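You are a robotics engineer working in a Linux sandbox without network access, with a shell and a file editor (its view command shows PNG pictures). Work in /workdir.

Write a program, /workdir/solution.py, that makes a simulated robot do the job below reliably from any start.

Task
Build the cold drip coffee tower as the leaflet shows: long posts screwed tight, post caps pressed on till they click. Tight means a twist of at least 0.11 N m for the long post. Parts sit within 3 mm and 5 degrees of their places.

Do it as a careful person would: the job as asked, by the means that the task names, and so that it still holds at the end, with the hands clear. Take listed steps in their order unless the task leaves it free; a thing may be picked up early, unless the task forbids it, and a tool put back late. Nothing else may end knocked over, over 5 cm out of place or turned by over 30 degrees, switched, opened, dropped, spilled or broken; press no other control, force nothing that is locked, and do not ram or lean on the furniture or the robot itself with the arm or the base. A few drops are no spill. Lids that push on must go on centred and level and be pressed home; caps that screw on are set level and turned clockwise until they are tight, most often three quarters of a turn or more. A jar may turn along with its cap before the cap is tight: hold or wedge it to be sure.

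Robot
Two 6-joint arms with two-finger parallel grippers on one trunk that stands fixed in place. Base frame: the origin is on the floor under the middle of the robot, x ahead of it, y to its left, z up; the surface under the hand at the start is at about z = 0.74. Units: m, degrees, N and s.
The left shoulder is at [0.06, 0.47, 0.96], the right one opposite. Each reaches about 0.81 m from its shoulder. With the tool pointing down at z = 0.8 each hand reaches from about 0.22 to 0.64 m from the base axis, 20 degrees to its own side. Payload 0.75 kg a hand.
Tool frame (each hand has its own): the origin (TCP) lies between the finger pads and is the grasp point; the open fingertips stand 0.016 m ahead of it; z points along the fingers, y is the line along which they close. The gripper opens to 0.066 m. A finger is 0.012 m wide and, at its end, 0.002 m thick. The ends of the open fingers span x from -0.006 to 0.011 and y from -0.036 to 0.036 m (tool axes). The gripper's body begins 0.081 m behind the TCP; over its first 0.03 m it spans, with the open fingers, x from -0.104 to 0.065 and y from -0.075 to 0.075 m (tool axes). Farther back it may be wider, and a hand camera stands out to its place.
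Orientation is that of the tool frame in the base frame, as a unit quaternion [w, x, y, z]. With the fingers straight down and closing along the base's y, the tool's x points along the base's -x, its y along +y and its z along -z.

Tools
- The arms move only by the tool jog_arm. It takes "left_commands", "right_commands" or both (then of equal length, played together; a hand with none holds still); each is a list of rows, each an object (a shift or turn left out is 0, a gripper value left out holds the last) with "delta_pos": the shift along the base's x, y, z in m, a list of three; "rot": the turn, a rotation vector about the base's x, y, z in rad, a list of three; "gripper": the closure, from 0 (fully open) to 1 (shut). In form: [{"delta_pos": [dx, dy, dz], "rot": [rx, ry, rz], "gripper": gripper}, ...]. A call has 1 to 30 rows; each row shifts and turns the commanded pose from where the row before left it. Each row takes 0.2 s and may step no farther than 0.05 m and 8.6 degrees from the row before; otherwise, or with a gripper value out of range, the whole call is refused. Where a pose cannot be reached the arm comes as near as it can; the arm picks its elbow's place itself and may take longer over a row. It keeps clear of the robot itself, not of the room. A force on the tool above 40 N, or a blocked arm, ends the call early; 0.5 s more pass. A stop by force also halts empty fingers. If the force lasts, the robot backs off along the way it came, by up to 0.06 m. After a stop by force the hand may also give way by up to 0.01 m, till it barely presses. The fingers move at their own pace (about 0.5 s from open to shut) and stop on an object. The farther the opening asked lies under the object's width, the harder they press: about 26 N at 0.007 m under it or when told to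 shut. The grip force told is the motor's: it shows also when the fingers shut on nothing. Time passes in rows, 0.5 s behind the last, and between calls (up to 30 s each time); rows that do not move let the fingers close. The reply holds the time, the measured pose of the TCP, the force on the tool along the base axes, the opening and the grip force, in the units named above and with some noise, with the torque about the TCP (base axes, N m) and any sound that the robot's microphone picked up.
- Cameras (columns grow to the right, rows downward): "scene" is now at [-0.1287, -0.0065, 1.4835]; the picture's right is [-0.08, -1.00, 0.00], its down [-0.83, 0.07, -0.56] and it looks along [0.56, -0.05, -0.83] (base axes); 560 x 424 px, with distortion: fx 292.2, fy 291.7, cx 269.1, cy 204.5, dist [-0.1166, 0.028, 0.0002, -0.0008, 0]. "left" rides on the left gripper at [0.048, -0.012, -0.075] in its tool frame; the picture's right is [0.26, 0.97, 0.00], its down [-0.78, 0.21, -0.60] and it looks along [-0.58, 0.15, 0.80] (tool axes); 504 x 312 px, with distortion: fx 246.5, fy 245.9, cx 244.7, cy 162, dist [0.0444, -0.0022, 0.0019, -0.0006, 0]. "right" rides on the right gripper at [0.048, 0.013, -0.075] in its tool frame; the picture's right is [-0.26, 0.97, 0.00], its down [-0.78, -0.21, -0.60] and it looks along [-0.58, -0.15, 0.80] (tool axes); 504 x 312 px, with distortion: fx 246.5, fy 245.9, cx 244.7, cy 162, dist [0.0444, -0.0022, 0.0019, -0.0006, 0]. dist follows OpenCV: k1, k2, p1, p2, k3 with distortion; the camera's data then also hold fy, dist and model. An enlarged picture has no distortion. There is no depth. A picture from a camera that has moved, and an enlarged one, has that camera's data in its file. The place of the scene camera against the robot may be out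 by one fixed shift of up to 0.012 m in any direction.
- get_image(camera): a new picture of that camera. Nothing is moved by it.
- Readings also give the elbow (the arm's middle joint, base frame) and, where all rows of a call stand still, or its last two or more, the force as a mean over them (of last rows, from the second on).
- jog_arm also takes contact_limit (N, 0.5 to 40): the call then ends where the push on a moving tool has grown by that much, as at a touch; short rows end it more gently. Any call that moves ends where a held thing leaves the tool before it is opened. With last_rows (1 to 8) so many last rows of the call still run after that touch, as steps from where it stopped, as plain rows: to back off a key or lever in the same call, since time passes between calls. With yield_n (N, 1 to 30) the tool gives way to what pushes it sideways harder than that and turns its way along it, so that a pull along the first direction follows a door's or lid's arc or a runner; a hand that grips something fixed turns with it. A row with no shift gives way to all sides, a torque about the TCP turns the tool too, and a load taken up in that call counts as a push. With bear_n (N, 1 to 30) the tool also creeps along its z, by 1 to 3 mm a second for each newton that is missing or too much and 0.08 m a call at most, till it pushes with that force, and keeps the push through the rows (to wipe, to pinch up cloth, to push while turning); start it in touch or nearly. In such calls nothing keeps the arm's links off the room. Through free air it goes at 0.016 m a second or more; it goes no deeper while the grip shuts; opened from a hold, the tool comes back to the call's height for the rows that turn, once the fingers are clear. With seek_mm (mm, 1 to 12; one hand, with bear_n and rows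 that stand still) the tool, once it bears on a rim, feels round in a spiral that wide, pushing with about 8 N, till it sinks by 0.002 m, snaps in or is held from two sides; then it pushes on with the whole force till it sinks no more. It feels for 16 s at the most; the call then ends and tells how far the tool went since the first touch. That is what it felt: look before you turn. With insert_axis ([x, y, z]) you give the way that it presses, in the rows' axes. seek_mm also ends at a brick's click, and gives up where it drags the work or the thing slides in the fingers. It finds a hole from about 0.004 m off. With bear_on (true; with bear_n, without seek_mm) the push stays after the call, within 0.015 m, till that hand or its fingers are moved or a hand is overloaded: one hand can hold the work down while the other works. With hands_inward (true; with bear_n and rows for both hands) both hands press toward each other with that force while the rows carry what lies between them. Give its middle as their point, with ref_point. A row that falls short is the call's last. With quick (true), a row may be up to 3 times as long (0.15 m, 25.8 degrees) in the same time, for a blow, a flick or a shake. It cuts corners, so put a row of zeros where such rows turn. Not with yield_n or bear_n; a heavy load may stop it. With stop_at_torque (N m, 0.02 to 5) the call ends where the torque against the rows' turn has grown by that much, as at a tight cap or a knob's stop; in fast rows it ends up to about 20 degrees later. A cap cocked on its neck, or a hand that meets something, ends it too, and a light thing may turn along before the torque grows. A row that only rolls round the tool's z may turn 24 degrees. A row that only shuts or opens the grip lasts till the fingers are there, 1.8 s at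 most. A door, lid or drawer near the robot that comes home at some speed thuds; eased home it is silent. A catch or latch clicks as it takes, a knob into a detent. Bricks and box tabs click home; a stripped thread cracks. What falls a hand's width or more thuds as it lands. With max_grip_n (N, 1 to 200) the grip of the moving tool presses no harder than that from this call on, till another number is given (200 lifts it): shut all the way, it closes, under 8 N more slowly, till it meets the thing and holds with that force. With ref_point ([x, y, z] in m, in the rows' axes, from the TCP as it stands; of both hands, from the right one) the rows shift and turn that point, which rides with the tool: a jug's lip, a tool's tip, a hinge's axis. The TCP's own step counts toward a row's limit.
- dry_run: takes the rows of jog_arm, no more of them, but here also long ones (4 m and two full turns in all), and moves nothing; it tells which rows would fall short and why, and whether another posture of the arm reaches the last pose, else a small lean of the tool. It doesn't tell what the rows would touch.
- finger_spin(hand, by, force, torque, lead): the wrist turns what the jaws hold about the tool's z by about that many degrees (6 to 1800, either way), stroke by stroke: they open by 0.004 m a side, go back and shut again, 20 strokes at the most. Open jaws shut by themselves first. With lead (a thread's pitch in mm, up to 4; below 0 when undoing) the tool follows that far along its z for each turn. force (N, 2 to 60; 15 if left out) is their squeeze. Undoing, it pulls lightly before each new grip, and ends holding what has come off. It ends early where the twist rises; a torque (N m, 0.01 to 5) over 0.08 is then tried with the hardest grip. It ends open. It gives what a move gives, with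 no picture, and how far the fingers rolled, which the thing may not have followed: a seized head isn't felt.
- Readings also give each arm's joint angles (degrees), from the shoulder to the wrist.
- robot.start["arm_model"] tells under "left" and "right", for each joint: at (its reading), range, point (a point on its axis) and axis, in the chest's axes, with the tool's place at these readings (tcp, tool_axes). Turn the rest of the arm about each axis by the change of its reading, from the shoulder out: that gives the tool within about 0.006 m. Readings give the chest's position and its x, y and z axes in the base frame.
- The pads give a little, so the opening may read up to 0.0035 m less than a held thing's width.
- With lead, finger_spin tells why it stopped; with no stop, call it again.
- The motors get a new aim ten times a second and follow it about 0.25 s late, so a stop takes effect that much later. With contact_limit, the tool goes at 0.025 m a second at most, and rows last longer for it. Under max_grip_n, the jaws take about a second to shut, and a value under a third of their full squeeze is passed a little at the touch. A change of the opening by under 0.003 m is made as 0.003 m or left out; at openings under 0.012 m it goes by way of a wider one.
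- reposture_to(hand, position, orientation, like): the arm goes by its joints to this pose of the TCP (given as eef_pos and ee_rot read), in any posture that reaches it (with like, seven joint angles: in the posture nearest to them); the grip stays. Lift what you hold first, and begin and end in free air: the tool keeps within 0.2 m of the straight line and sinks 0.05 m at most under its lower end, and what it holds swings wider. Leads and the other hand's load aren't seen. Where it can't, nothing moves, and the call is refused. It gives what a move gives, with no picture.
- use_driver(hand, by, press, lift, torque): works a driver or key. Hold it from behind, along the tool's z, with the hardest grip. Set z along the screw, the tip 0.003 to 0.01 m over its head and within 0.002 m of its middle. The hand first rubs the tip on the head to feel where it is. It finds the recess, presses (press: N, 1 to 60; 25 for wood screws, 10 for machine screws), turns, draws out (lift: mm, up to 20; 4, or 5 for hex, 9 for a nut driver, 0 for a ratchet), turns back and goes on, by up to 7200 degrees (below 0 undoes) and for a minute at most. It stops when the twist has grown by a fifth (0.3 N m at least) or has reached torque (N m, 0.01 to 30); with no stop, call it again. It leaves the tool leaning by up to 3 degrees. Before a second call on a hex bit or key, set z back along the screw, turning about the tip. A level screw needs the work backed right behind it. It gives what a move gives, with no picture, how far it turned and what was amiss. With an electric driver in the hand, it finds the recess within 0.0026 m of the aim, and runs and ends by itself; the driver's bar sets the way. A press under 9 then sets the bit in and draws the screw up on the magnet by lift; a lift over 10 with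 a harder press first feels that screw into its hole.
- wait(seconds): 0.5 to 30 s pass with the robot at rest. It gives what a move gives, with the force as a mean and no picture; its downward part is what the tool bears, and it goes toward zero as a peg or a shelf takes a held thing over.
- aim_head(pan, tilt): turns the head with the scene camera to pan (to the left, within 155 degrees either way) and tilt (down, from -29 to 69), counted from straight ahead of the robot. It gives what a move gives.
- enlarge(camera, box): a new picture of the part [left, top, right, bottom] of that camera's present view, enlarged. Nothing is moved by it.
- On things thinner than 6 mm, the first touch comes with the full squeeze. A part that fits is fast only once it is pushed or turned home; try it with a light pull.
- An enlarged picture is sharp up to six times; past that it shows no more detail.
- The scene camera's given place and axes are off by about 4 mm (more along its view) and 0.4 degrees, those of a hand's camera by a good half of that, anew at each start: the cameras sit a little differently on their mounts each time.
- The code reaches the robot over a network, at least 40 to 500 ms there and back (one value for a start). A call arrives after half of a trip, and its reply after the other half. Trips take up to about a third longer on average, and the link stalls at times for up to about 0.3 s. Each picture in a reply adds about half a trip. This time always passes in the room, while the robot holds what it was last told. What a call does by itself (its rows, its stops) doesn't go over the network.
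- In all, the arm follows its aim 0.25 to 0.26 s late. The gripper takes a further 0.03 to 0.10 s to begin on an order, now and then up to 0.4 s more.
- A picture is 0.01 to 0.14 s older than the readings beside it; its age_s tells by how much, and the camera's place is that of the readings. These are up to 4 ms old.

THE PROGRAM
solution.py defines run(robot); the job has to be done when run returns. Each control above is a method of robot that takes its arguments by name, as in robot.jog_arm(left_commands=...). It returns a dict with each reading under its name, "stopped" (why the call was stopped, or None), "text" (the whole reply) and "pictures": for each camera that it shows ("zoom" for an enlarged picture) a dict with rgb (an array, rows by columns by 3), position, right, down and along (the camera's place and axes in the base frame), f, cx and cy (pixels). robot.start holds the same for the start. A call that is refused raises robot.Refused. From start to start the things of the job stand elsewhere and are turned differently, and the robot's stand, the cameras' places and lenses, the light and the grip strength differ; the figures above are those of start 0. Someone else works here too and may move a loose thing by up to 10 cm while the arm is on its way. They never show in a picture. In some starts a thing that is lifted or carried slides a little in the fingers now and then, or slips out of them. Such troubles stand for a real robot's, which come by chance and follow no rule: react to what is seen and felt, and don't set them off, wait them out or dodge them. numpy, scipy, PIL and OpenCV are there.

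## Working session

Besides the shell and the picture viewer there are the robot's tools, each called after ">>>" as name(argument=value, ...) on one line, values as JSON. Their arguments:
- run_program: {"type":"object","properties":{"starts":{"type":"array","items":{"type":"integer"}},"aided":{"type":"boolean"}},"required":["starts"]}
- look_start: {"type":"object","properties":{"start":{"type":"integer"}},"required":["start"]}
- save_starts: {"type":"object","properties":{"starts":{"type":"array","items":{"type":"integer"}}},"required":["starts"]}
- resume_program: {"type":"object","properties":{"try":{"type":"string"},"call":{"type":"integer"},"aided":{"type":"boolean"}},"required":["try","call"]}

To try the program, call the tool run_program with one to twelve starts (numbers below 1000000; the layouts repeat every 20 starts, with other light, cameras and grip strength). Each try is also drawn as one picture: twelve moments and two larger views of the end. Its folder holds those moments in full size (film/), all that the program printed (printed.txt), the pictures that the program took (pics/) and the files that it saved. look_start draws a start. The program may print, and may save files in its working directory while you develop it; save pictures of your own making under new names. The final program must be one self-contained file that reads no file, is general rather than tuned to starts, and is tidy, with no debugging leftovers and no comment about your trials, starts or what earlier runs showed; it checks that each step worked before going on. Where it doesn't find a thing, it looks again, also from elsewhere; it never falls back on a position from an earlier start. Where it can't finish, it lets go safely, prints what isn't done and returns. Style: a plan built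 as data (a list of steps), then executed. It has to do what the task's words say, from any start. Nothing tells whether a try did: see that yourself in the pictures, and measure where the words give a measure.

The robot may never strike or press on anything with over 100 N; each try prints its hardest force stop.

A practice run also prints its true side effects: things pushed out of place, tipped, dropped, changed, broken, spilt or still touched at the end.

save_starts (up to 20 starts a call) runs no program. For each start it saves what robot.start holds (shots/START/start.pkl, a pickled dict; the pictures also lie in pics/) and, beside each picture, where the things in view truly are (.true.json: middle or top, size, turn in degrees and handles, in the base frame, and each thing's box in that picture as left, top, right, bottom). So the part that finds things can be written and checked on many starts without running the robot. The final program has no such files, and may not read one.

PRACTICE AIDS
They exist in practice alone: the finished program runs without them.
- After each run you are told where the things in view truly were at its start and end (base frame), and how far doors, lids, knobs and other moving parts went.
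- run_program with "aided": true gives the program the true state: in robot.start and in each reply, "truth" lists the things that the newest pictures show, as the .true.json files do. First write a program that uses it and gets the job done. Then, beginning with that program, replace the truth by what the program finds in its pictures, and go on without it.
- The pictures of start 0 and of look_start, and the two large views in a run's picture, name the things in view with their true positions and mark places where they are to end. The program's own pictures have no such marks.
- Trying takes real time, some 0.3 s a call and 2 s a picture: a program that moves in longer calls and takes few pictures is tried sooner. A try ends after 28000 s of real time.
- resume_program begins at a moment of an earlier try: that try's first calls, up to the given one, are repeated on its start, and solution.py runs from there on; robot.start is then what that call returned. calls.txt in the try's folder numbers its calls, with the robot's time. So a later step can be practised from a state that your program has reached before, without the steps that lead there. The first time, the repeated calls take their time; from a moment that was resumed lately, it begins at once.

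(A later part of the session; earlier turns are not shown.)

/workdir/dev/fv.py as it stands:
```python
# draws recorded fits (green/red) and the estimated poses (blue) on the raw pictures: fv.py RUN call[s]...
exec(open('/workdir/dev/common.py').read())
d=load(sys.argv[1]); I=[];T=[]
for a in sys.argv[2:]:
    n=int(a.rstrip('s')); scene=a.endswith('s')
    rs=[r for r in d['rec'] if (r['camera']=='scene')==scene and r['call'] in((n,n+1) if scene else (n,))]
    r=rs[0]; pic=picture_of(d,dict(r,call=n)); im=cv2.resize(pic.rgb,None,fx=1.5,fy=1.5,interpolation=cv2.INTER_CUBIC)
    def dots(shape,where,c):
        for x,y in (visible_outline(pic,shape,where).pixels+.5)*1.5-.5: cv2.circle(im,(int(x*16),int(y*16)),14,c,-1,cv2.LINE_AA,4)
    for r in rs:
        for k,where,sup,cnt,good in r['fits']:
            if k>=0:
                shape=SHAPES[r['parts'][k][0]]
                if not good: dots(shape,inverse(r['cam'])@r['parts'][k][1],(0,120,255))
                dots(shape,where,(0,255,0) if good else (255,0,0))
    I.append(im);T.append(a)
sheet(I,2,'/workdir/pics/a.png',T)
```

```bash
cd /workdir && cat src/h_skills.py
```

```text
# ---------------------------------------------------------------- skills

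TIGHT = 0.125
GENTLE_PUSH = 3.0


def nearest_arm(point):
    return min(SIDES, key=lambda side: norm(point - SHOULDER[side]))


def aim_camera(rig, side, point, lean, roll):
    """Brings the hand to where its camera sees the point above the fingertips. False if there is no room."""
    heading = np.arctan2(*(point - SHOULDER[side])[1::-1])
    tool = tool_at(np.zeros(3), heading, lean * DEG) @ about(2, roll * DEG)
    tool = shifted(tool, point - apply(tool @ rig.mount[side], np.array([0, -0.1, 0.24])))
    if strain(side, tool) > 6 or Obstacles(rig.world).room_for(tool[None], hand_points(FULL_OPENING))[0] < 0.025:
        return False
    rig.park(OTHER[side])
    rig.travel(side, tool)
    return True


def calibrate(rig, side, base):
    """Looks at the parts from several sides, which shows the errors of the arm and of its camera."""
    world = rig.world
    large = [part for part in world.parts if part.shape.tint and part.shape.size > 0.035]
    large.sort(key=lambda part: norm(world.where(part)[:3, 3] - world.where(base)[:3, 3]))
    for lean, roll in ((10, 0), (30, 0), (15, 70), (30, 160), (15, -70), (-10, 0)):
        for part in large:
            if aim_camera(rig, side, apply(world.where(part), part.shape.middle), lean, roll):
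                rig.sees(side, part, border=45)
                break


def sweep(rig, lost, overview, hints):
    """Looks for lost parts with the hands' cameras, all over the mat and around it."""
    world = rig.world
    mat = world.where(world.of_kind("mat")[0])
    for point in apply(mat, np.array([[x, y, 0.008] for x in (0, 0.2, -0.2, 0.42, -0.42) for y in (0.12, -0.07)])):
        side = nearest_arm(point)
        for views in (((30, 160), (30, -160), (40, 90), (40, -90)), ((20, 80), (20, -80), (10, 0))):
            if all(part.found for part in lost):
                return
            if any(aim_camera(rig, side, point, *view) for view in views):
                picture = rig.take(side, rig.plain_pixels(side, point[None])[0], 1.45)
                observe(world, picture, [part for part in world.parts if part.shape.tint])
                for attitude, part in product(ATTITUDES, lost):
                    if not part.found:
                        find(world, [picture, overview], part, apply(mat, MAT_AREA), [attitude], hints(part))
                trace("look", rig, picture, lost)
                break


def examine(rig, part, overview):
    """Looks at a fallen part from a second side, as one picture may leave in doubt which way it points."""
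    world, guess = rig.world, rig.world.where(part)
    point = apply(guess, part.shape.middle)
    side = nearest_arm(point)
    for view in ((10, 0), (10, 80), (10, -80), (25, 0), (25, 160), (25, -160), (40, 90), (40, -90)):
        if aim_camera(rig, side, point, *view):
            picture = rig.close_up(side, [part], 80)
            observe(world, picture, [other for other in world.parts if other.shape.tint and other is not part])
            found = find(world, [picture, overview], part, point + [[-0.02], [0.02]], ATTITUDES, [guess])
            trace("look", rig, picture, [part])
            trace("EXAMINED", found, truth_of(rig, part), apply(world.where(part), part.shape.middle) / MM, world.where(part)[:3, 2])
            part.found = True
            if found:
                return


def holds(rig, side, part):
    return -5 < rig.world.gap[side] / MM - part.shape.grip[1] < 2.5


def close_on(rig, side, part):
    rig.set_fingers(side, 0)
    if not holds(rig, side, part):
        raise Setback(f"the fingers did not close on the {part.kind}")


def reach_for(rig, side, part, grasp):
    """Brings the open fingers round the part, checking on the way that it is still there."""
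    world = rig.world
    planned, back = world.where(part), stand_off(part.shape)

    def tool(distance):
        return world.where(part) @ grasp @ pose(-UP * distance)

    def check(seen):
        if not seen or norm((world.where(part) - planned)[:3, 3]) > 0.018:
            raise Setback(f"the {part.kind} is not where it was")

    rig.park(OTHER[side])
    rig.travel(side, tool(back))
    rig.set_fingers(side, opening_for(part.shape))
    check(rig.sees(side, part))
    rig.slide(side, tool(back - 10 * MM))
    rig.slide(side, tool(7 * MM))
    check(rig.sees(side, part) is not False)
    rig.slide(side, tool(0), step=2 * MM)


def pick_up(rig, side, part, grasp):
    world = rig.world
    reach_for(rig, side, part, grasp)
    rig.home_in(side, world.where(part) @ grasp, sideways=0.8 * MM, upright=1.2 * MM, tries=2)
    close_on(rig, side, part)
    world.hand_over(part, side)
    world.loosen(part, grip_spread(part, (1, 0.3, 1), (0.3, 1, 0.3)))
    rig.sees(side, part)
    hand = world.where(side)
    rig.slide(side, shifted(hand, UP * 14 * MM), step=3 * MM)
    rig.slide(side, shifted(hand, UP * LIFT))
    check_hold(rig, side, part)


def check_hold(rig, side, part, supports=()):
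    """Makes sure that the part is still in the hand, and finds how it sits there."""
    if not holds(rig, side, part):
        raise Setback(f"the {part.kind} has slipped out")
    if not rig.sees(side, part, supports):
        rig.world.loosen(part, grip_spread(part, (2.5, 10, 2.5), (4, 1, 6)))
        if not rig.sees(side, part, supports):
            raise Setback(f"the {part.kind} does not show in the hand")


def wiggle(rig, side, tool, radius):
    """Pushes the held part gently down and feels around a tool pose in a spiral, by the waist and the wrist."""
    q = rig.angles(side, tool)
    moves = levers(side, q, rig.world.held_by(side).local[:3, 3])
    q = q + moves @ (-UP * GENTLE_PUSH) / STIFFNESS
    path = []
    for k in range(1, 25):
        offset = radius * min(0.25 + k / 20, 1) * np.array([np.cos(k * np.pi / 4), np.sin(k * np.pi / 4)])
        path.append(q.copy())
        path[-1][[0, 4]] += np.linalg.lstsq(moves[[0, 4], :2].T, offset, rcond=0.2)[0]
    rig.follow(side, path + [q], free=False)


def fits_seat(where, seat):
    """Whether a part at this pose sits in the seat as closely as the task asks."""
    off = inverse(seat) @ where
    return norm(off[:2, 3]) < 3 * MM and abs(off[2, 3]) < 3 * MM and tilt(off) < 5 * DEG


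def lower_into(rig, side, part, seat, depth, supports):
    """Lowers the held part into its seat. seat() is its pose there, depth how far it goes in."""
    world = rig.world

    def tool(height):
        return shifted(seat(), UP * height) @ inverse(part.local)

    def height():
        return (world.where(part) - seat())[2, 3]

    def sinks_to(stage):
        rig.slide(side, tool(stage), step=2 * MM, free=False)
        trace("stage", round(stage / MM), to_twist(inverse(seat()) @ world.where(part)) / U)
        enough = min(stage + 8 * MM, depth - 3 * MM) if stage > 0 else 1.8 * MM
        for radius in (2.5 * MM, 4.5 * MM):
            if height() > enough:
                wiggle(rig, side, tool(height()), radius)
                trace("wiggled", to_twist(inverse(seat()) @ world.where(part)) / U)
                enough = depth - 3 * MM if stage > 0 else 2.5 * MM
        return height() < enough

    rig.travel(side, tool(depth + 20 * MM))
    check_hold(rig, side, part, supports)
    for _ in range(3):
        rig.slide(side, tool(depth + 9 * MM), step=3 * MM)
        check_hold(rig, side, part, supports)
        for above in (6, 3):
            rig.slide(side, tool(depth + above * MM), step=2 * MM)
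        rig.home_in(side, tool(depth + 2.5 * MM), part.local[:3, 3], upright=2.5 * MM, tries=3)
        trace("aligned", to_twist(inverse(seat()) @ world.where(part)) / U)
        down = all(map(sinks_to, [depth - sunk for sunk in (8 * MM, 20 * MM, 40 * MM) if sunk < depth] + [-5 * MM]))
        world.jostle()
        if down:
            relax(rig, side)
            rig.sees(side, part, supports)
            trace("down", to_twist(inverse(seat()) @ world.where(part)) / U)
            if fits_seat(world.where(part), seat()):
                return
        rig.slide(side, shifted(world.where(side), UP * (depth + 6 * MM - height())), step=3 * MM)
    raise Setback(f"the {part.kind} does not go into its place")


def set_down(rig, side, part, where):
    """Puts the held part on the mat and takes the hand away."""
    world = rig.world

    def tool(height):
        return shifted(where, UP * height) @ inverse(part.local)

    rig.travel(side, tool(LIFT))
    rig.sees(side, part)
    rig.slide(side, tool(8 * MM), step=5 * MM)
    rig.slide(side, tool(-3 * MM), step=2 * MM, free=False)
    if (world.where(part) - where)[2, 3] > 3 * MM:
        raise Setback(f"the {part.kind} does not come down on the mat")
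    let_go(rig, side, part, world.table)
    world.tie(part, None, where, level_spread(part.shape, where, (0.5, 0.5, 90), (90, 90, 0.7)))
    rig.sees(side, part)


def relax(rig, side):
    """Takes the push off the arm, all but a trace, so that it stays where it is when the fingers open."""
    q = joints_for(side, rig.world.reading[side])
    rig.ways[side] = np.clip(-3 * levers(side, q, np.zeros(3))[:, 2], -0.3, 0.3)
    rig.send(side, [rig.command(side, q)])


def release(rig, side, part):
    relax(rig, side)
    rig.set_fingers(side, opening_for(part.shape))
    rig.rest_aim(side)


def back_off(rig, side, distance):
    rig.slide(side, forward(side, within_reach(side, rig.world.where(side) @ pose(-UP * distance)))[0])


def let_go(rig, side, part, carrier):
    """Leaves the held part on its new carrier and draws the hand back."""
    relax(rig, side)
    rig.world.hand_over(part, carrier)
    rig.world.loosen(part, level_spread(part.shape, rig.world.where(part), 1.5, (1.2, 1.2, 2.2)))
    release(rig, side, part)
    back_off(rig, side, stand_off(part.shape))


def grasp_among(world, side, part, shape, where, leans):
    """The best grasp, in the part's frame, on a piece of it that has this shape and pose."""
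    obstacles = Obstacles(world, [part])
    cost, tool = min((best_stance(obstacles, side, shape, where, grasp_pose(shape, lean), 0) for lean in leans),
                     key=lambda stance: stance[0])
    if cost == np.inf:
        raise Setback(f"the {part.kind} cannot be reached")
    return inverse(world.where(part)) @ tool


def drag(rig, side, base, handle, grasp, shift):
    """Draws the base along the mat by a stud or a post."""
    world = rig.world
    reach_for(rig, side, handle, grasp)
    rig.home_in(side, world.where(handle) @ grasp, sideways=0.8 * MM, upright=1.2 * MM, tries=2)
    close_on(rig, side, handle)
    start, way, moved = world.where(side), shift / norm(shift), np.zeros(3)
    world.loosen(base, level_spread(base.shape, base.local, (0, 0, 6), (10, 10, 0)))
    for ahead in np.arange(8 * MM, norm(shift) + 35 * MM, 8 * MM):
        if moved @ way > norm(shift) - 3 * MM or ahead - moved @ way > 35 * MM:
            break
        rig.slide(side, shifted(start, way * ahead), step=2 * MM, free=False)
        base.local = shifted(base.local, -moved)
        moved = (world.where(side) - start)[:3, 3] * [1, 1, 0]
        base.local = shifted(base.local, moved)
        trace("drag", ahead / MM, moved / MM, rig.reply[side + "_wrist_force"], world.gap[side])
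    release(rig, side, handle)
    back_off(rig, side, stand_off(handle.shape))


def screw_in(rig, post, base):
    """Turns the post with the wrist, stroke by stroke, until its thread holds more than the torque asked for."""
    world = rig.world
    side = nearest_arm(world.where(post)[:3, 3])
    grasp = grasp_among(world, side, post, post.shape, world.where(post), LEANS[:4])
    reach_for(rig, side, post, grasp)

    def upright():
        on_axis = pose(apply(world.where(post), UP * 0.062)) @ about(1, np.pi)
        return on_axis @ about(2, rotation_vector(inverse(on_axis) @ world.where(side))[2])

    def mean_twist(step):
        felt = []
        for _ in range(5):
            rig.roll(side, joints_for(side, rig.aim[side])[5] + step, 8 * DEG)
            felt.append(rig.twist_felt(side))
        trace("felt", np.round(felt, 2))
        return np.mean(felt[1:])

    rig.slide(side, upright())
    first_roll, friction, tight = world.joints[side][5], None, False
    for _ in range(8):
        rig.roll(side, -166 * DEG, 23 * DEG)
        friction = mean_twist(1.2 * DEG) if friction is None else friction
        if not rig.sees(side, post, [base]):
            raise Setback("the post is out of sight")
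        trace("stroke", to_twist(inverse(upright()) @ world.where(side)) / U, to_twist(post.local)[3:] / MM, norm((world.where(post)[:3, 3] - SHOULDER[side])[:2]))
        rig.home_in(side, upright(), sideways=0.6 * MM, upright=3 * MM, tries=3)
        close_on(rig, side, post)
        rig.push(side, -UP * GENTLE_PUSH)
        if rig.roll(side, 135 * DEG, 11 * DEG, stop_at_torque=0.1):
            rig.push(side, -UP * GENTLE_PUSH)
            tight = mean_twist(6 * DEG) - friction > TIGHT
        release(rig, side, post)
        world.loosen(post, spread((0.3, 0.3, 0), (0.2, 0.2, 1)))
        if tight:
            break
    rig.roll(side, first_roll, 23 * DEG)
    rig.slide(side, world.where(post) @ grasp)
    back_off(rig, side, stand_off(post.shape))
    rig.sees(side, post, [base])
    if not tight:
        raise Setback("the post does not get tight")


def press_on(rig, part, base, forces):
    """Presses on the top of a part with shut fingers, harder and harder, and stops at a click."""
    world = rig.world
    obstacles, points = Obstacles(world, [part]), hand_points(0)

    def tip(lean):
        return np.array([6 * MM * np.sign(lean), 0, 16 * MM])

    def tool(heading, lean, height):
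        return tool_at(apply(world.where(part), UP * (part.shape.height * MM + height)), heading, lean) @ pose(-tip(lean))

    options = []
    for side, heading, lean in product(SIDES, HEADINGS, LEANS[:6]):
        tools = np.array([tool(heading, lean, height) for height in (0, 0.03)])
        cost = strain(side, tools).mean() + (lean / (20 * DEG)) ** 2
        if cost < np.inf and obstacles.room_for(tools, points).min() > 8 * MM:
            options.append((cost, side, heading, lean))
    if not options:
        raise Setback(f"the {part.kind} cannot be reached for pressing")
    _, side, heading, lean = min(options)
    rig.park(OTHER[side])
    rig.travel(side, tool(heading, lean, 0.03))
    if rig.sees(side, part, [base]) is False:
        raise Setback(f"the {part.kind} is not where it was")
    rig.set_fingers(side, 0)
    for height in (0.012, 0.005):
        rig.slide(side, tool(heading, lean, height), step=3 * MM)
    rig.home_in(side, tool(heading, lean, 0.003), tip(lean), sideways=0.8 * MM, upright=2.5 * MM, tries=3)
    clicks = rig.clicks
    rig.slide(side, tool(heading, lean, -0.002), step=2 * MM, free=False)
    way, steering = tool(heading, lean / 2, 0)[:3, 2], np.zeros(3)
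    for force in forces:
        stopped = rig.push(side, way * force + steering, tip(lean), rows=3)
        off = apply(world.where(side), tip(lean)) - apply(tool(heading, lean, 0), tip(lean))
        steering = np.clip(steering - 0.8 * off * [1, 1, 0] / MM, -5, 5)
        trace("press", force, round(lean / DEG), (apply(world.where(side), tip(lean)) - apply(world.where(part), UP * part.shape.height * MM)) / MM, rig.reply[side + "_wrist_force"], truth_of(rig, part))
        if stopped or rig.clicks > clicks or norm(off[:2]) > 4 * MM:
            break
    rig.push(side, np.zeros(3), tip(lean), rows=4)
    rig.slide(side, shifted(world.where(side), UP * 0.03), step=5 * MM)
    rig.set_fingers(side, opening_for(part.shape))
    world.loosen(part, spread(1, (0.5, 0.5, 3)))
    world.jostle()
    rig.sees(side, part, [base, part.carrier])
```

```bash
cd /workdir && python3 dev/fv.py 022_start56 524 534 538 551 533s 537s && cat src/j_plan.py
```

```text
# ---------------------------------------------------------------- the job

UPRIGHT_REACH = 0.578
ATTEMPTS = 6
ELBOW_ROOM = Shape(5, rings=[(0, 70, 5)], tubes=[(0, 0, 70, 0, 5)])


@dataclass(frozen=True)
class Seat:
    """The place of a part of this kind on the named parts of the tower.

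    In millimetres from the foot of what carries it: entry is the height of its foot as it begins to go in,
    rest the height at which it comes to rest, home the height once it is made fast, x its place along the base.
    """
    kind: str
    onto: tuple
    entry: float
    rest: float
    home: float = None
    x: float = 0

    def pose(self, poses, height):
        mouths = [apply(poses[name], np.array([self.x, 0, self.entry]) * MM) for name in self.onto]
        along = mouths[0] - mouths[-1] if len(mouths) > 1 else poses["base"][:3, 0]
        return pose(np.mean(mouths, axis=0) - UP * (self.entry - height) * MM, UP * np.arctan2(along[1], along[0]))


SEATS = {
    "first long post": Seat("long post", ("base",), 34, 25.5, home=22, x=POST_X),
    "second long post": Seat("long post", ("base",), 34, 25.5, home=22, x=-POST_X),
    "carafe": Seat("carafe", ("base",), 22, 17),
    "lower shelf": Seat("shelf", ("first long post", "second long post"), 117, 90),
    "filter cup": Seat("filter cup", ("lower shelf",), 12, -8),
    "stem filter": Seat("stem filter", ("filter cup",), 56, 4.5),
    "first short post": Seat("short post", ("first long post",), 117, 102),
    "second short post": Seat("short post", ("second long post",), 117, 102),
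    "upper shelf": Seat("shelf", ("first short post", "second short post"), 92, 70),
    "first cap": Seat("cap", ("first short post",), 92, 84, home=82),
    "second cap": Seat("cap", ("second short post",), 92, 84, home=82),
    "water cup": Seat("water cup", ("upper shelf",), 12, -8),
    "lid": Seat("lid", ("water cup",), 72, 65),
}


class Job:
    """How far the tower has got, and the means to keep track of the parts and to get out of trouble."""

    def __init__(self, robot):
        self.rig = Rig(robot)
        self.world = self.rig.world
        self.boards = [self.world.add("mat"), self.world.add("leaflet")]
        self.base = self.world.add("base")
        self.kit = [self.world.add(seat.kind) for seat in SEATS.values()]
        self.tower, self.done, self.shunned, self.clicks_before = {"base": self.base}, [], [], {}
        self.calibrated, self.fresh, self.overview, self.examined = False, False, None, []

    def loose(self, kind=None):
        return [part for part in self.kit if part.known and part not in self.tower.values() and kind in (None, part.kind)]

    def poses(self):
        """The pose of each part of the finished tower."""
        poses = {"base": self.world.where(self.base)}
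        for name, seat in SEATS.items():
            poses[name] = self.world.where(self.tower[name]) if name in self.tower else seat.pose(poses, seat.rest)
        return poses

    def open_seats(self, part):
        """The poses in the tower into which a lost part may have dropped."""
        poses = self.poses()
        return [poses[name] for name, seat in SEATS.items() if seat.kind == part.kind and name not in self.tower
                and all(support in self.tower for support in seat.onto)]

    def survey(self, needed=None):
        """Brings the places of all parts up to date, unless nothing has been touched since the last time."""
        if not self.fresh:
            self.look_over()
            if self.empty_hands():
                self.look_over()
        if not self.base.found:
            raise Setback("the base is not in sight")
        lost = [part for part in self.kit if not part.found]
        if not self.calibrated:
            for side in SIDES:
                calibrate(self.rig, side, self.base)
            sweep(self.rig, lost, self.overview, self.open_seats)
            for post in self.loose("long post") + self.loose("short post"):
                self.world.restart(self.world.add("peg"), self.world.where(post), spread(0, 0))
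            self.calibrated = True
        if needed and not self.loose(needed):
            sweep(self.rig, [part for part in lost if part.kind == needed][:1], self.overview, self.open_seats)
            if not self.loose(needed):
                raise Setback(f"no {needed} is in sight")
        for part in self.loose():
            if part.fallen and part not in self.examined:
                examine(self.rig, part, self.overview)
                self.examined.append(part)
        self.fresh = True

    def look_over(self):
        """Checks every part in a picture from the head, and searches it for those that are not where they were."""
        rig, world = self.rig, self.world
        for side in SIDES:
            rig.park(side)
        world.loosen(world.table, spread(0, (0.4, 0.4, 0)))
        if not all(board.found for board in self.boards):
            plain = rig.take("scene")
            for board in self.boards:
                if not board.found:
                    find_board(world, plain, board)
        if not self.boards[0].found:
            raise Setback("the mat is not in sight")
        area = apply(world.where(self.boards[0]), MAT_AREA)
        picture = self.overview = rig.overview(area)
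        fit = observe(world, picture, [board for board in self.boards if board.found]).get(self.boards[1])
        if fit and fit.support < 0.3:
            find_board(world, rig.take("scene"), self.boards[1])
        parts = sorted([self.base] + self.kit, key=lambda part: -part.shape.size)
        for part in parts:
            fit = observe(world, picture, [part]).get(part) if part.known else None
            if fit and not fit.good and part.carrier is world.table:
                trace("DOUBT", part.kind, fit.support, fit.count)
                part.found = find(world, [picture], part, area) or not (fit.bad or part.fallen)
            elif not part.found:
                find(world, [picture], part, area, hints=self.open_seats(part))
        for name in reversed(list(self.tower)[1:]):
            self.check_place(picture, name)
        self.examined = [part for part in self.examined if part.found]
        for attitude, part in product(ATTITUDES, parts):
            if not part.found:
                find(world, [picture], part, area, [attitude], self.open_seats(part))
        trace("look", rig, picture, [])
        trace("SURVEY", self)

    def check_place(self, picture, name):
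        """Strikes a part from the tower, with the steps that put it there, if the picture shows that it is gone."""
        world, part = self.world, self.tower[name]
        for slack in (0, spread(3, 2.5)):
            world.loosen(part, slack)
            fit = observe(world, picture, [part]).get(part)
            if fit is None or not fit.bad:
                return
            trace("DOUBT", name, fit.support, fit.count)
        if not any(name in SEATS[other].onto for other in list(self.tower)[1:]):
            del self.tower[name]
            self.done = [step for step in self.done if step.name != name]
            part.found = False

    def in_the_way(self, shape, where, margin=4 * MM):
        """The loose parts that a thing of this shape would meet at this pose or on its way down to it."""
        def gap(part, rise):
            points = apply(shifted(self.world.where(part), -UP * rise), part.shape.skin())
            return shape.distance(apply(inverse(where), points)).min()

        return [part for part in self.loose() if any(gap(part, rise) < margin for rise in (0, 0.015, 0.03))]

    def future(self, part):
        """The last seat for a part of this kind, and the (shape, pose) of what is yet to be built before it."""
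        poses, names = self.poses(), [name for name in SEATS if name not in self.tower]
        last = max(k for k, name in enumerate(names) if SEATS[name].kind == part.kind)
        return names[last], [(SHAPES[SEATS[name].kind], poses[name]) for name in names[:last]]

    def leg_for(self, part, name, later=None, ignored=()):
        rise = (SEATS[name].entry - SEATS[name].rest + 20) * MM
        return plan_leg(self.world, part, self.poses()[name], rise, self.shunned, later, ignored)

    def leg_aside(self, part, keep_clear=()):
        name, later = self.future(part)
        return self.leg_for(part, name, later + list(keep_clear))

    def boxed_in(self, part):
        """Whether the tower will stand in the hand's way by the time that this part is needed."""
        where, obstacles = above_floor(self.world, part), Obstacles(self.world, self.loose(), self.future(part)[1])
        return (norm((where - self.world.where(self.base))[:2, 3]) < 0.25 and
                not any(best_stance(obstacles, side, part.shape, where, grasp, LIFT)[0] < 7
                        for side, grasp in grips_for(part.shape) if part.fallen or grasp[2, 2] < -0.7))

    def next_leg(self, name):
        """The next carry towards filling this seat. It may first have to put another part aside."""
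        kind, goal = SEATS[name].kind, self.poses()[name]
        blocking = self.in_the_way(SHAPES[kind], goal)
        wanted = [part for part in blocking if part.kind == kind] or self.loose(kind)
        for part in self.loose():
            if part.kind != kind and (part in blocking or self.boxed_in(part)) and (leg := self.leg_aside(part)):
                return leg
        legs = list(filter(None, [self.leg_for(part, name) for part in wanted]))
        if legs:
            return min(legs, key=lambda leg: leg.cost)
        for ideal in filter(None, (self.leg_for(part, name, ignored=self.loose()) for part in wanted)):
            ends = [self.world.where(ideal.part)] + [ideal.end] * int(ideal.relay)
            needed = [(ideal.part.shape, end) for end in ends] + [(ELBOW_ROOM, pose(end[:3, 3])) for end in ends]
            for margin, space in product((4 * MM, 14 * MM), needed):
                for part in self.in_the_way(*space, margin):
                    if part is not ideal.part and (leg := self.leg_aside(part, needed)):
                        return leg
        raise Setback(f"there is no way to carry the {kind}")

    def take_up(self, leg):
        """Picks up the part for this carry, and sets it down again if the carry ends on the mat."""
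        trace("LEG", self, leg)
        self.fresh = False
        self.shunned.append(leg)
        pick_up(self.rig, leg.side, leg.part, leg.grasp)
        trace("picked", to_twist(inverse(leg.part.local) @ inverse(leg.grasp)) / U, self.world.gap[leg.side], truth_of(self.rig, leg.part))
        if leg.relay:
            set_down(self.rig, leg.side, leg.part, leg.end)
            self.shunned.pop()

    def seated(self, name, part, height):
        """If the part sits in this seat as closely as the task asks, it is entered in the tower."""
        seat, world = SEATS[name], self.world
        wanted, support = seat.pose(self.poses(), height), self.tower[seat.onto[0]]
        off = inverse(wanted) @ world.where(part)
        turn = np.arctan2(off[1, 0], off[0, 0])
        askew = part.shape.slab and abs(np.sin(turn)) > 0.07
        trace("SEATED?", name, off[:3, 3] / MM, round(tilt(off) / DEG, 1), truth_of(self.rig, part))
        if askew or not fits_seat(world.where(part), wanted):
            return False
        world.hand_over(part, support)
        world.tie(part, support, inverse(world.where(support)) @ wanted @ about(2, turn),
                  spread((0.7, 0.7, 90), (0.5, 0.5, 1.5)))
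        self.tower[name] = part
        return True

    def empty_hands(self):
        """Puts down what the hands hold, and tells whether they held anything."""
        held = list(filter(None, map(self.world.held_by, SIDES)))
        for part in held:
            leg = self.leg_aside(part)
            if leg is None:
                raise Setback(f"there is no room to put the {part.kind} down")
            self.shunned.append(leg)
            set_down(self.rig, leg.side, part, leg.end)
            self.shunned.pop()
        return bool(held)

    def recover(self):
        """After a setback: lets go of what is not carried, and draws the hands back from where they were."""
        rig, world = self.rig, self.world
        self.fresh = False
        for side in SIDES:
            relax(rig, side)
            part = world.held_by(side)
            if part and not holds(rig, side, part):
                world.hand_over(part, world.table)
                part.found, part = False, None
            if part is None:
                rig.set_fingers(side, min(max(world.gap[side] + 14 * MM, 0.03), FULL_OPENING))
            hand = world.where(side)
            if Obstacles(world).room_for(hand[None], hand_points(world.gap[side]))[0] < 0.035:
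                with suppress(Setback):
                    away = UP * LIFT if part else -hand[:3, 2] * 0.07
                    rig.slide(side, forward(side, within_reach(side, shifted(hand, away)))[0], step=5 * MM)


def bring_near(job, name, limit=UPRIGHT_REACH + 10 * MM):
    """Draws the base along until a hand that points straight down can reach the place of this long post."""
    world = job.world
    for _ in range(6):
        job.survey()
        stud = world.where(job.base) @ pose(np.array([SEATS[name].x, 0, SEATS[name].home]) * MM)
        side = nearest_arm(stud[:3, 3])
        way = (SHOULDER[side] - stud[:3, 3]) * [1, 1, 0]
        if norm(way) < limit:
            return
        shift = way * (1 - UPRIGHT_REACH / norm(way))
        swept = [(job.base.shape, shifted(world.where(job.base), shift * share)) for share in (0.5, 1, 1.3)]
        blocking = dict.fromkeys(part for thing in swept for part in job.in_the_way(*thing, margin=12 * MM))
        if leg := next(filter(None, (job.leg_aside(part, swept) for part in blocking)), None):
            job.take_up(leg)
            continue
        handle = job.tower.get(name, job.base)
        piece = (SHAPES["peg"], stud) if handle is job.base else (handle.shape, shifted(stud, -UP * 0.035))
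        job.fresh = False
        drag(job.rig, side, job.base, handle, grasp_among(world, side, handle, *piece, LEANS[2:5]), shift)
    raise Setback("the base does not come within reach")


def put_on(job, name):
    """Fetches a part and lowers it into its seat."""
    rig, seat = job.rig, SEATS[name]
    for _ in range(7):
        job.survey(seat.kind)
        if any(support not in job.tower for support in seat.onto):
            raise Setback("the tower has lost a part")
        if any(job.seated(name, part, seat.rest) for part in job.loose(seat.kind)):
            return
        leg = job.next_leg(name)
        turn = inverse(job.poses()[name]) @ leg.end
        job.clicks_before[name] = rig.clicks
        job.take_up(leg)
        if not leg.relay:
            break
    else:
        raise Setback(f"the {seat.kind} does not get to where it can be used")
    part, supports = leg.part, [job.base] + [job.tower[support] for support in seat.onto if support != "base"]
    lower_into(rig, leg.side, part, lambda: job.poses()[name] @ turn, (seat.entry - seat.rest) * MM, supports)
    let_go(rig, leg.side, part, supports[-1])
    if rig.sees(leg.side, part, supports) is False or not job.seated(name, part, seat.rest):
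        job.world.hand_over(part, job.world.table)
        raise Setback(f"the {seat.kind} does not sit in its place")


def screw_tight(job, name):
    post = job.tower[name]
    place = job.world.where(post)[:3, 3]
    if norm((place - SHOULDER[nearest_arm(place)])[:2]) > UPRIGHT_REACH + 19 * MM:
        bring_near(job, name)
    job.fresh = False
    screw_in(job.rig, post, job.base)
    if not job.seated(name, post, SEATS[name].home):
        raise Setback("the post is stiff, but not down on the base")


def press_home(job, name):
    cap = job.tower[name]
    job.fresh = False
    if job.rig.clicks == job.clicks_before.setdefault(name, job.rig.clicks):
        press_on(job.rig, cap, job.base, range(4, 28, 2))
    if job.rig.clicks == job.clicks_before[name] or not job.seated(name, cap, SEATS[name].home):
        raise Setback("the cap has not clicked home")


def inspect(job, _):
    """With the hands clear, checks that every part is still in its place."""
    job.fresh = False
    job.survey()
    if len(job.tower) <= len(SEATS):
        raise Setback("the tower has lost a part")


class Step(NamedTuple):
    action: Callable
    name: str

    def __str__(self):
        return f"{self.action.__name__.replace('_', ' ')}: {self.name}"


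PLAN = [
    Step(bring_near, "first long post"),
    Step(put_on, "first long post"),
    Step(screw_tight, "first long post"),
    Step(bring_near, "second long post"),
    Step(put_on, "second long post"),
    Step(screw_tight, "second long post"),
    Step(put_on, "carafe"),
    Step(put_on, "lower shelf"),
    Step(put_on, "filter cup"),
    Step(put_on, "stem filter"),
    Step(put_on, "first short post"),
    Step(put_on, "second short post"),
    Step(put_on, "upper shelf"),
    Step(put_on, "first cap"),
    Step(press_home, "first cap"),
    Step(put_on, "second cap"),
    Step(press_home, "second cap"),
    Step(put_on, "water cup"),
    Step(put_on, "lid"),
    Step(inspect, "tower"),
]


def run(robot):
    job, setbacks = Job(robot), Counter()
    while to_do := [step for step in PLAN if step not in job.done]:
        step = to_do[0]
        trace("STEP", job, step)
        try:
            if setbacks[step]:
                job.survey()
            if step == next(step for step in PLAN if step not in job.done):
                step.action(job, step.name)
                job.done.append(step)
        except (Setback, robot.Refused) as setback:
            print(f"{step}: {setback}")
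            trace("SETBACK", step, setback)
            setbacks[step] += 1
            job.recover()
            if setbacks[step] == ATTEMPTS:
                break
    for wind_up in (job.empty_hands, *[partial(job.rig.park, side) for side in SIDES]):
        with suppress(Setback):
            wind_up()
    print("Not done: " + "; ".join(map(str, to_do)) if to_do else "The tower is built.")
```

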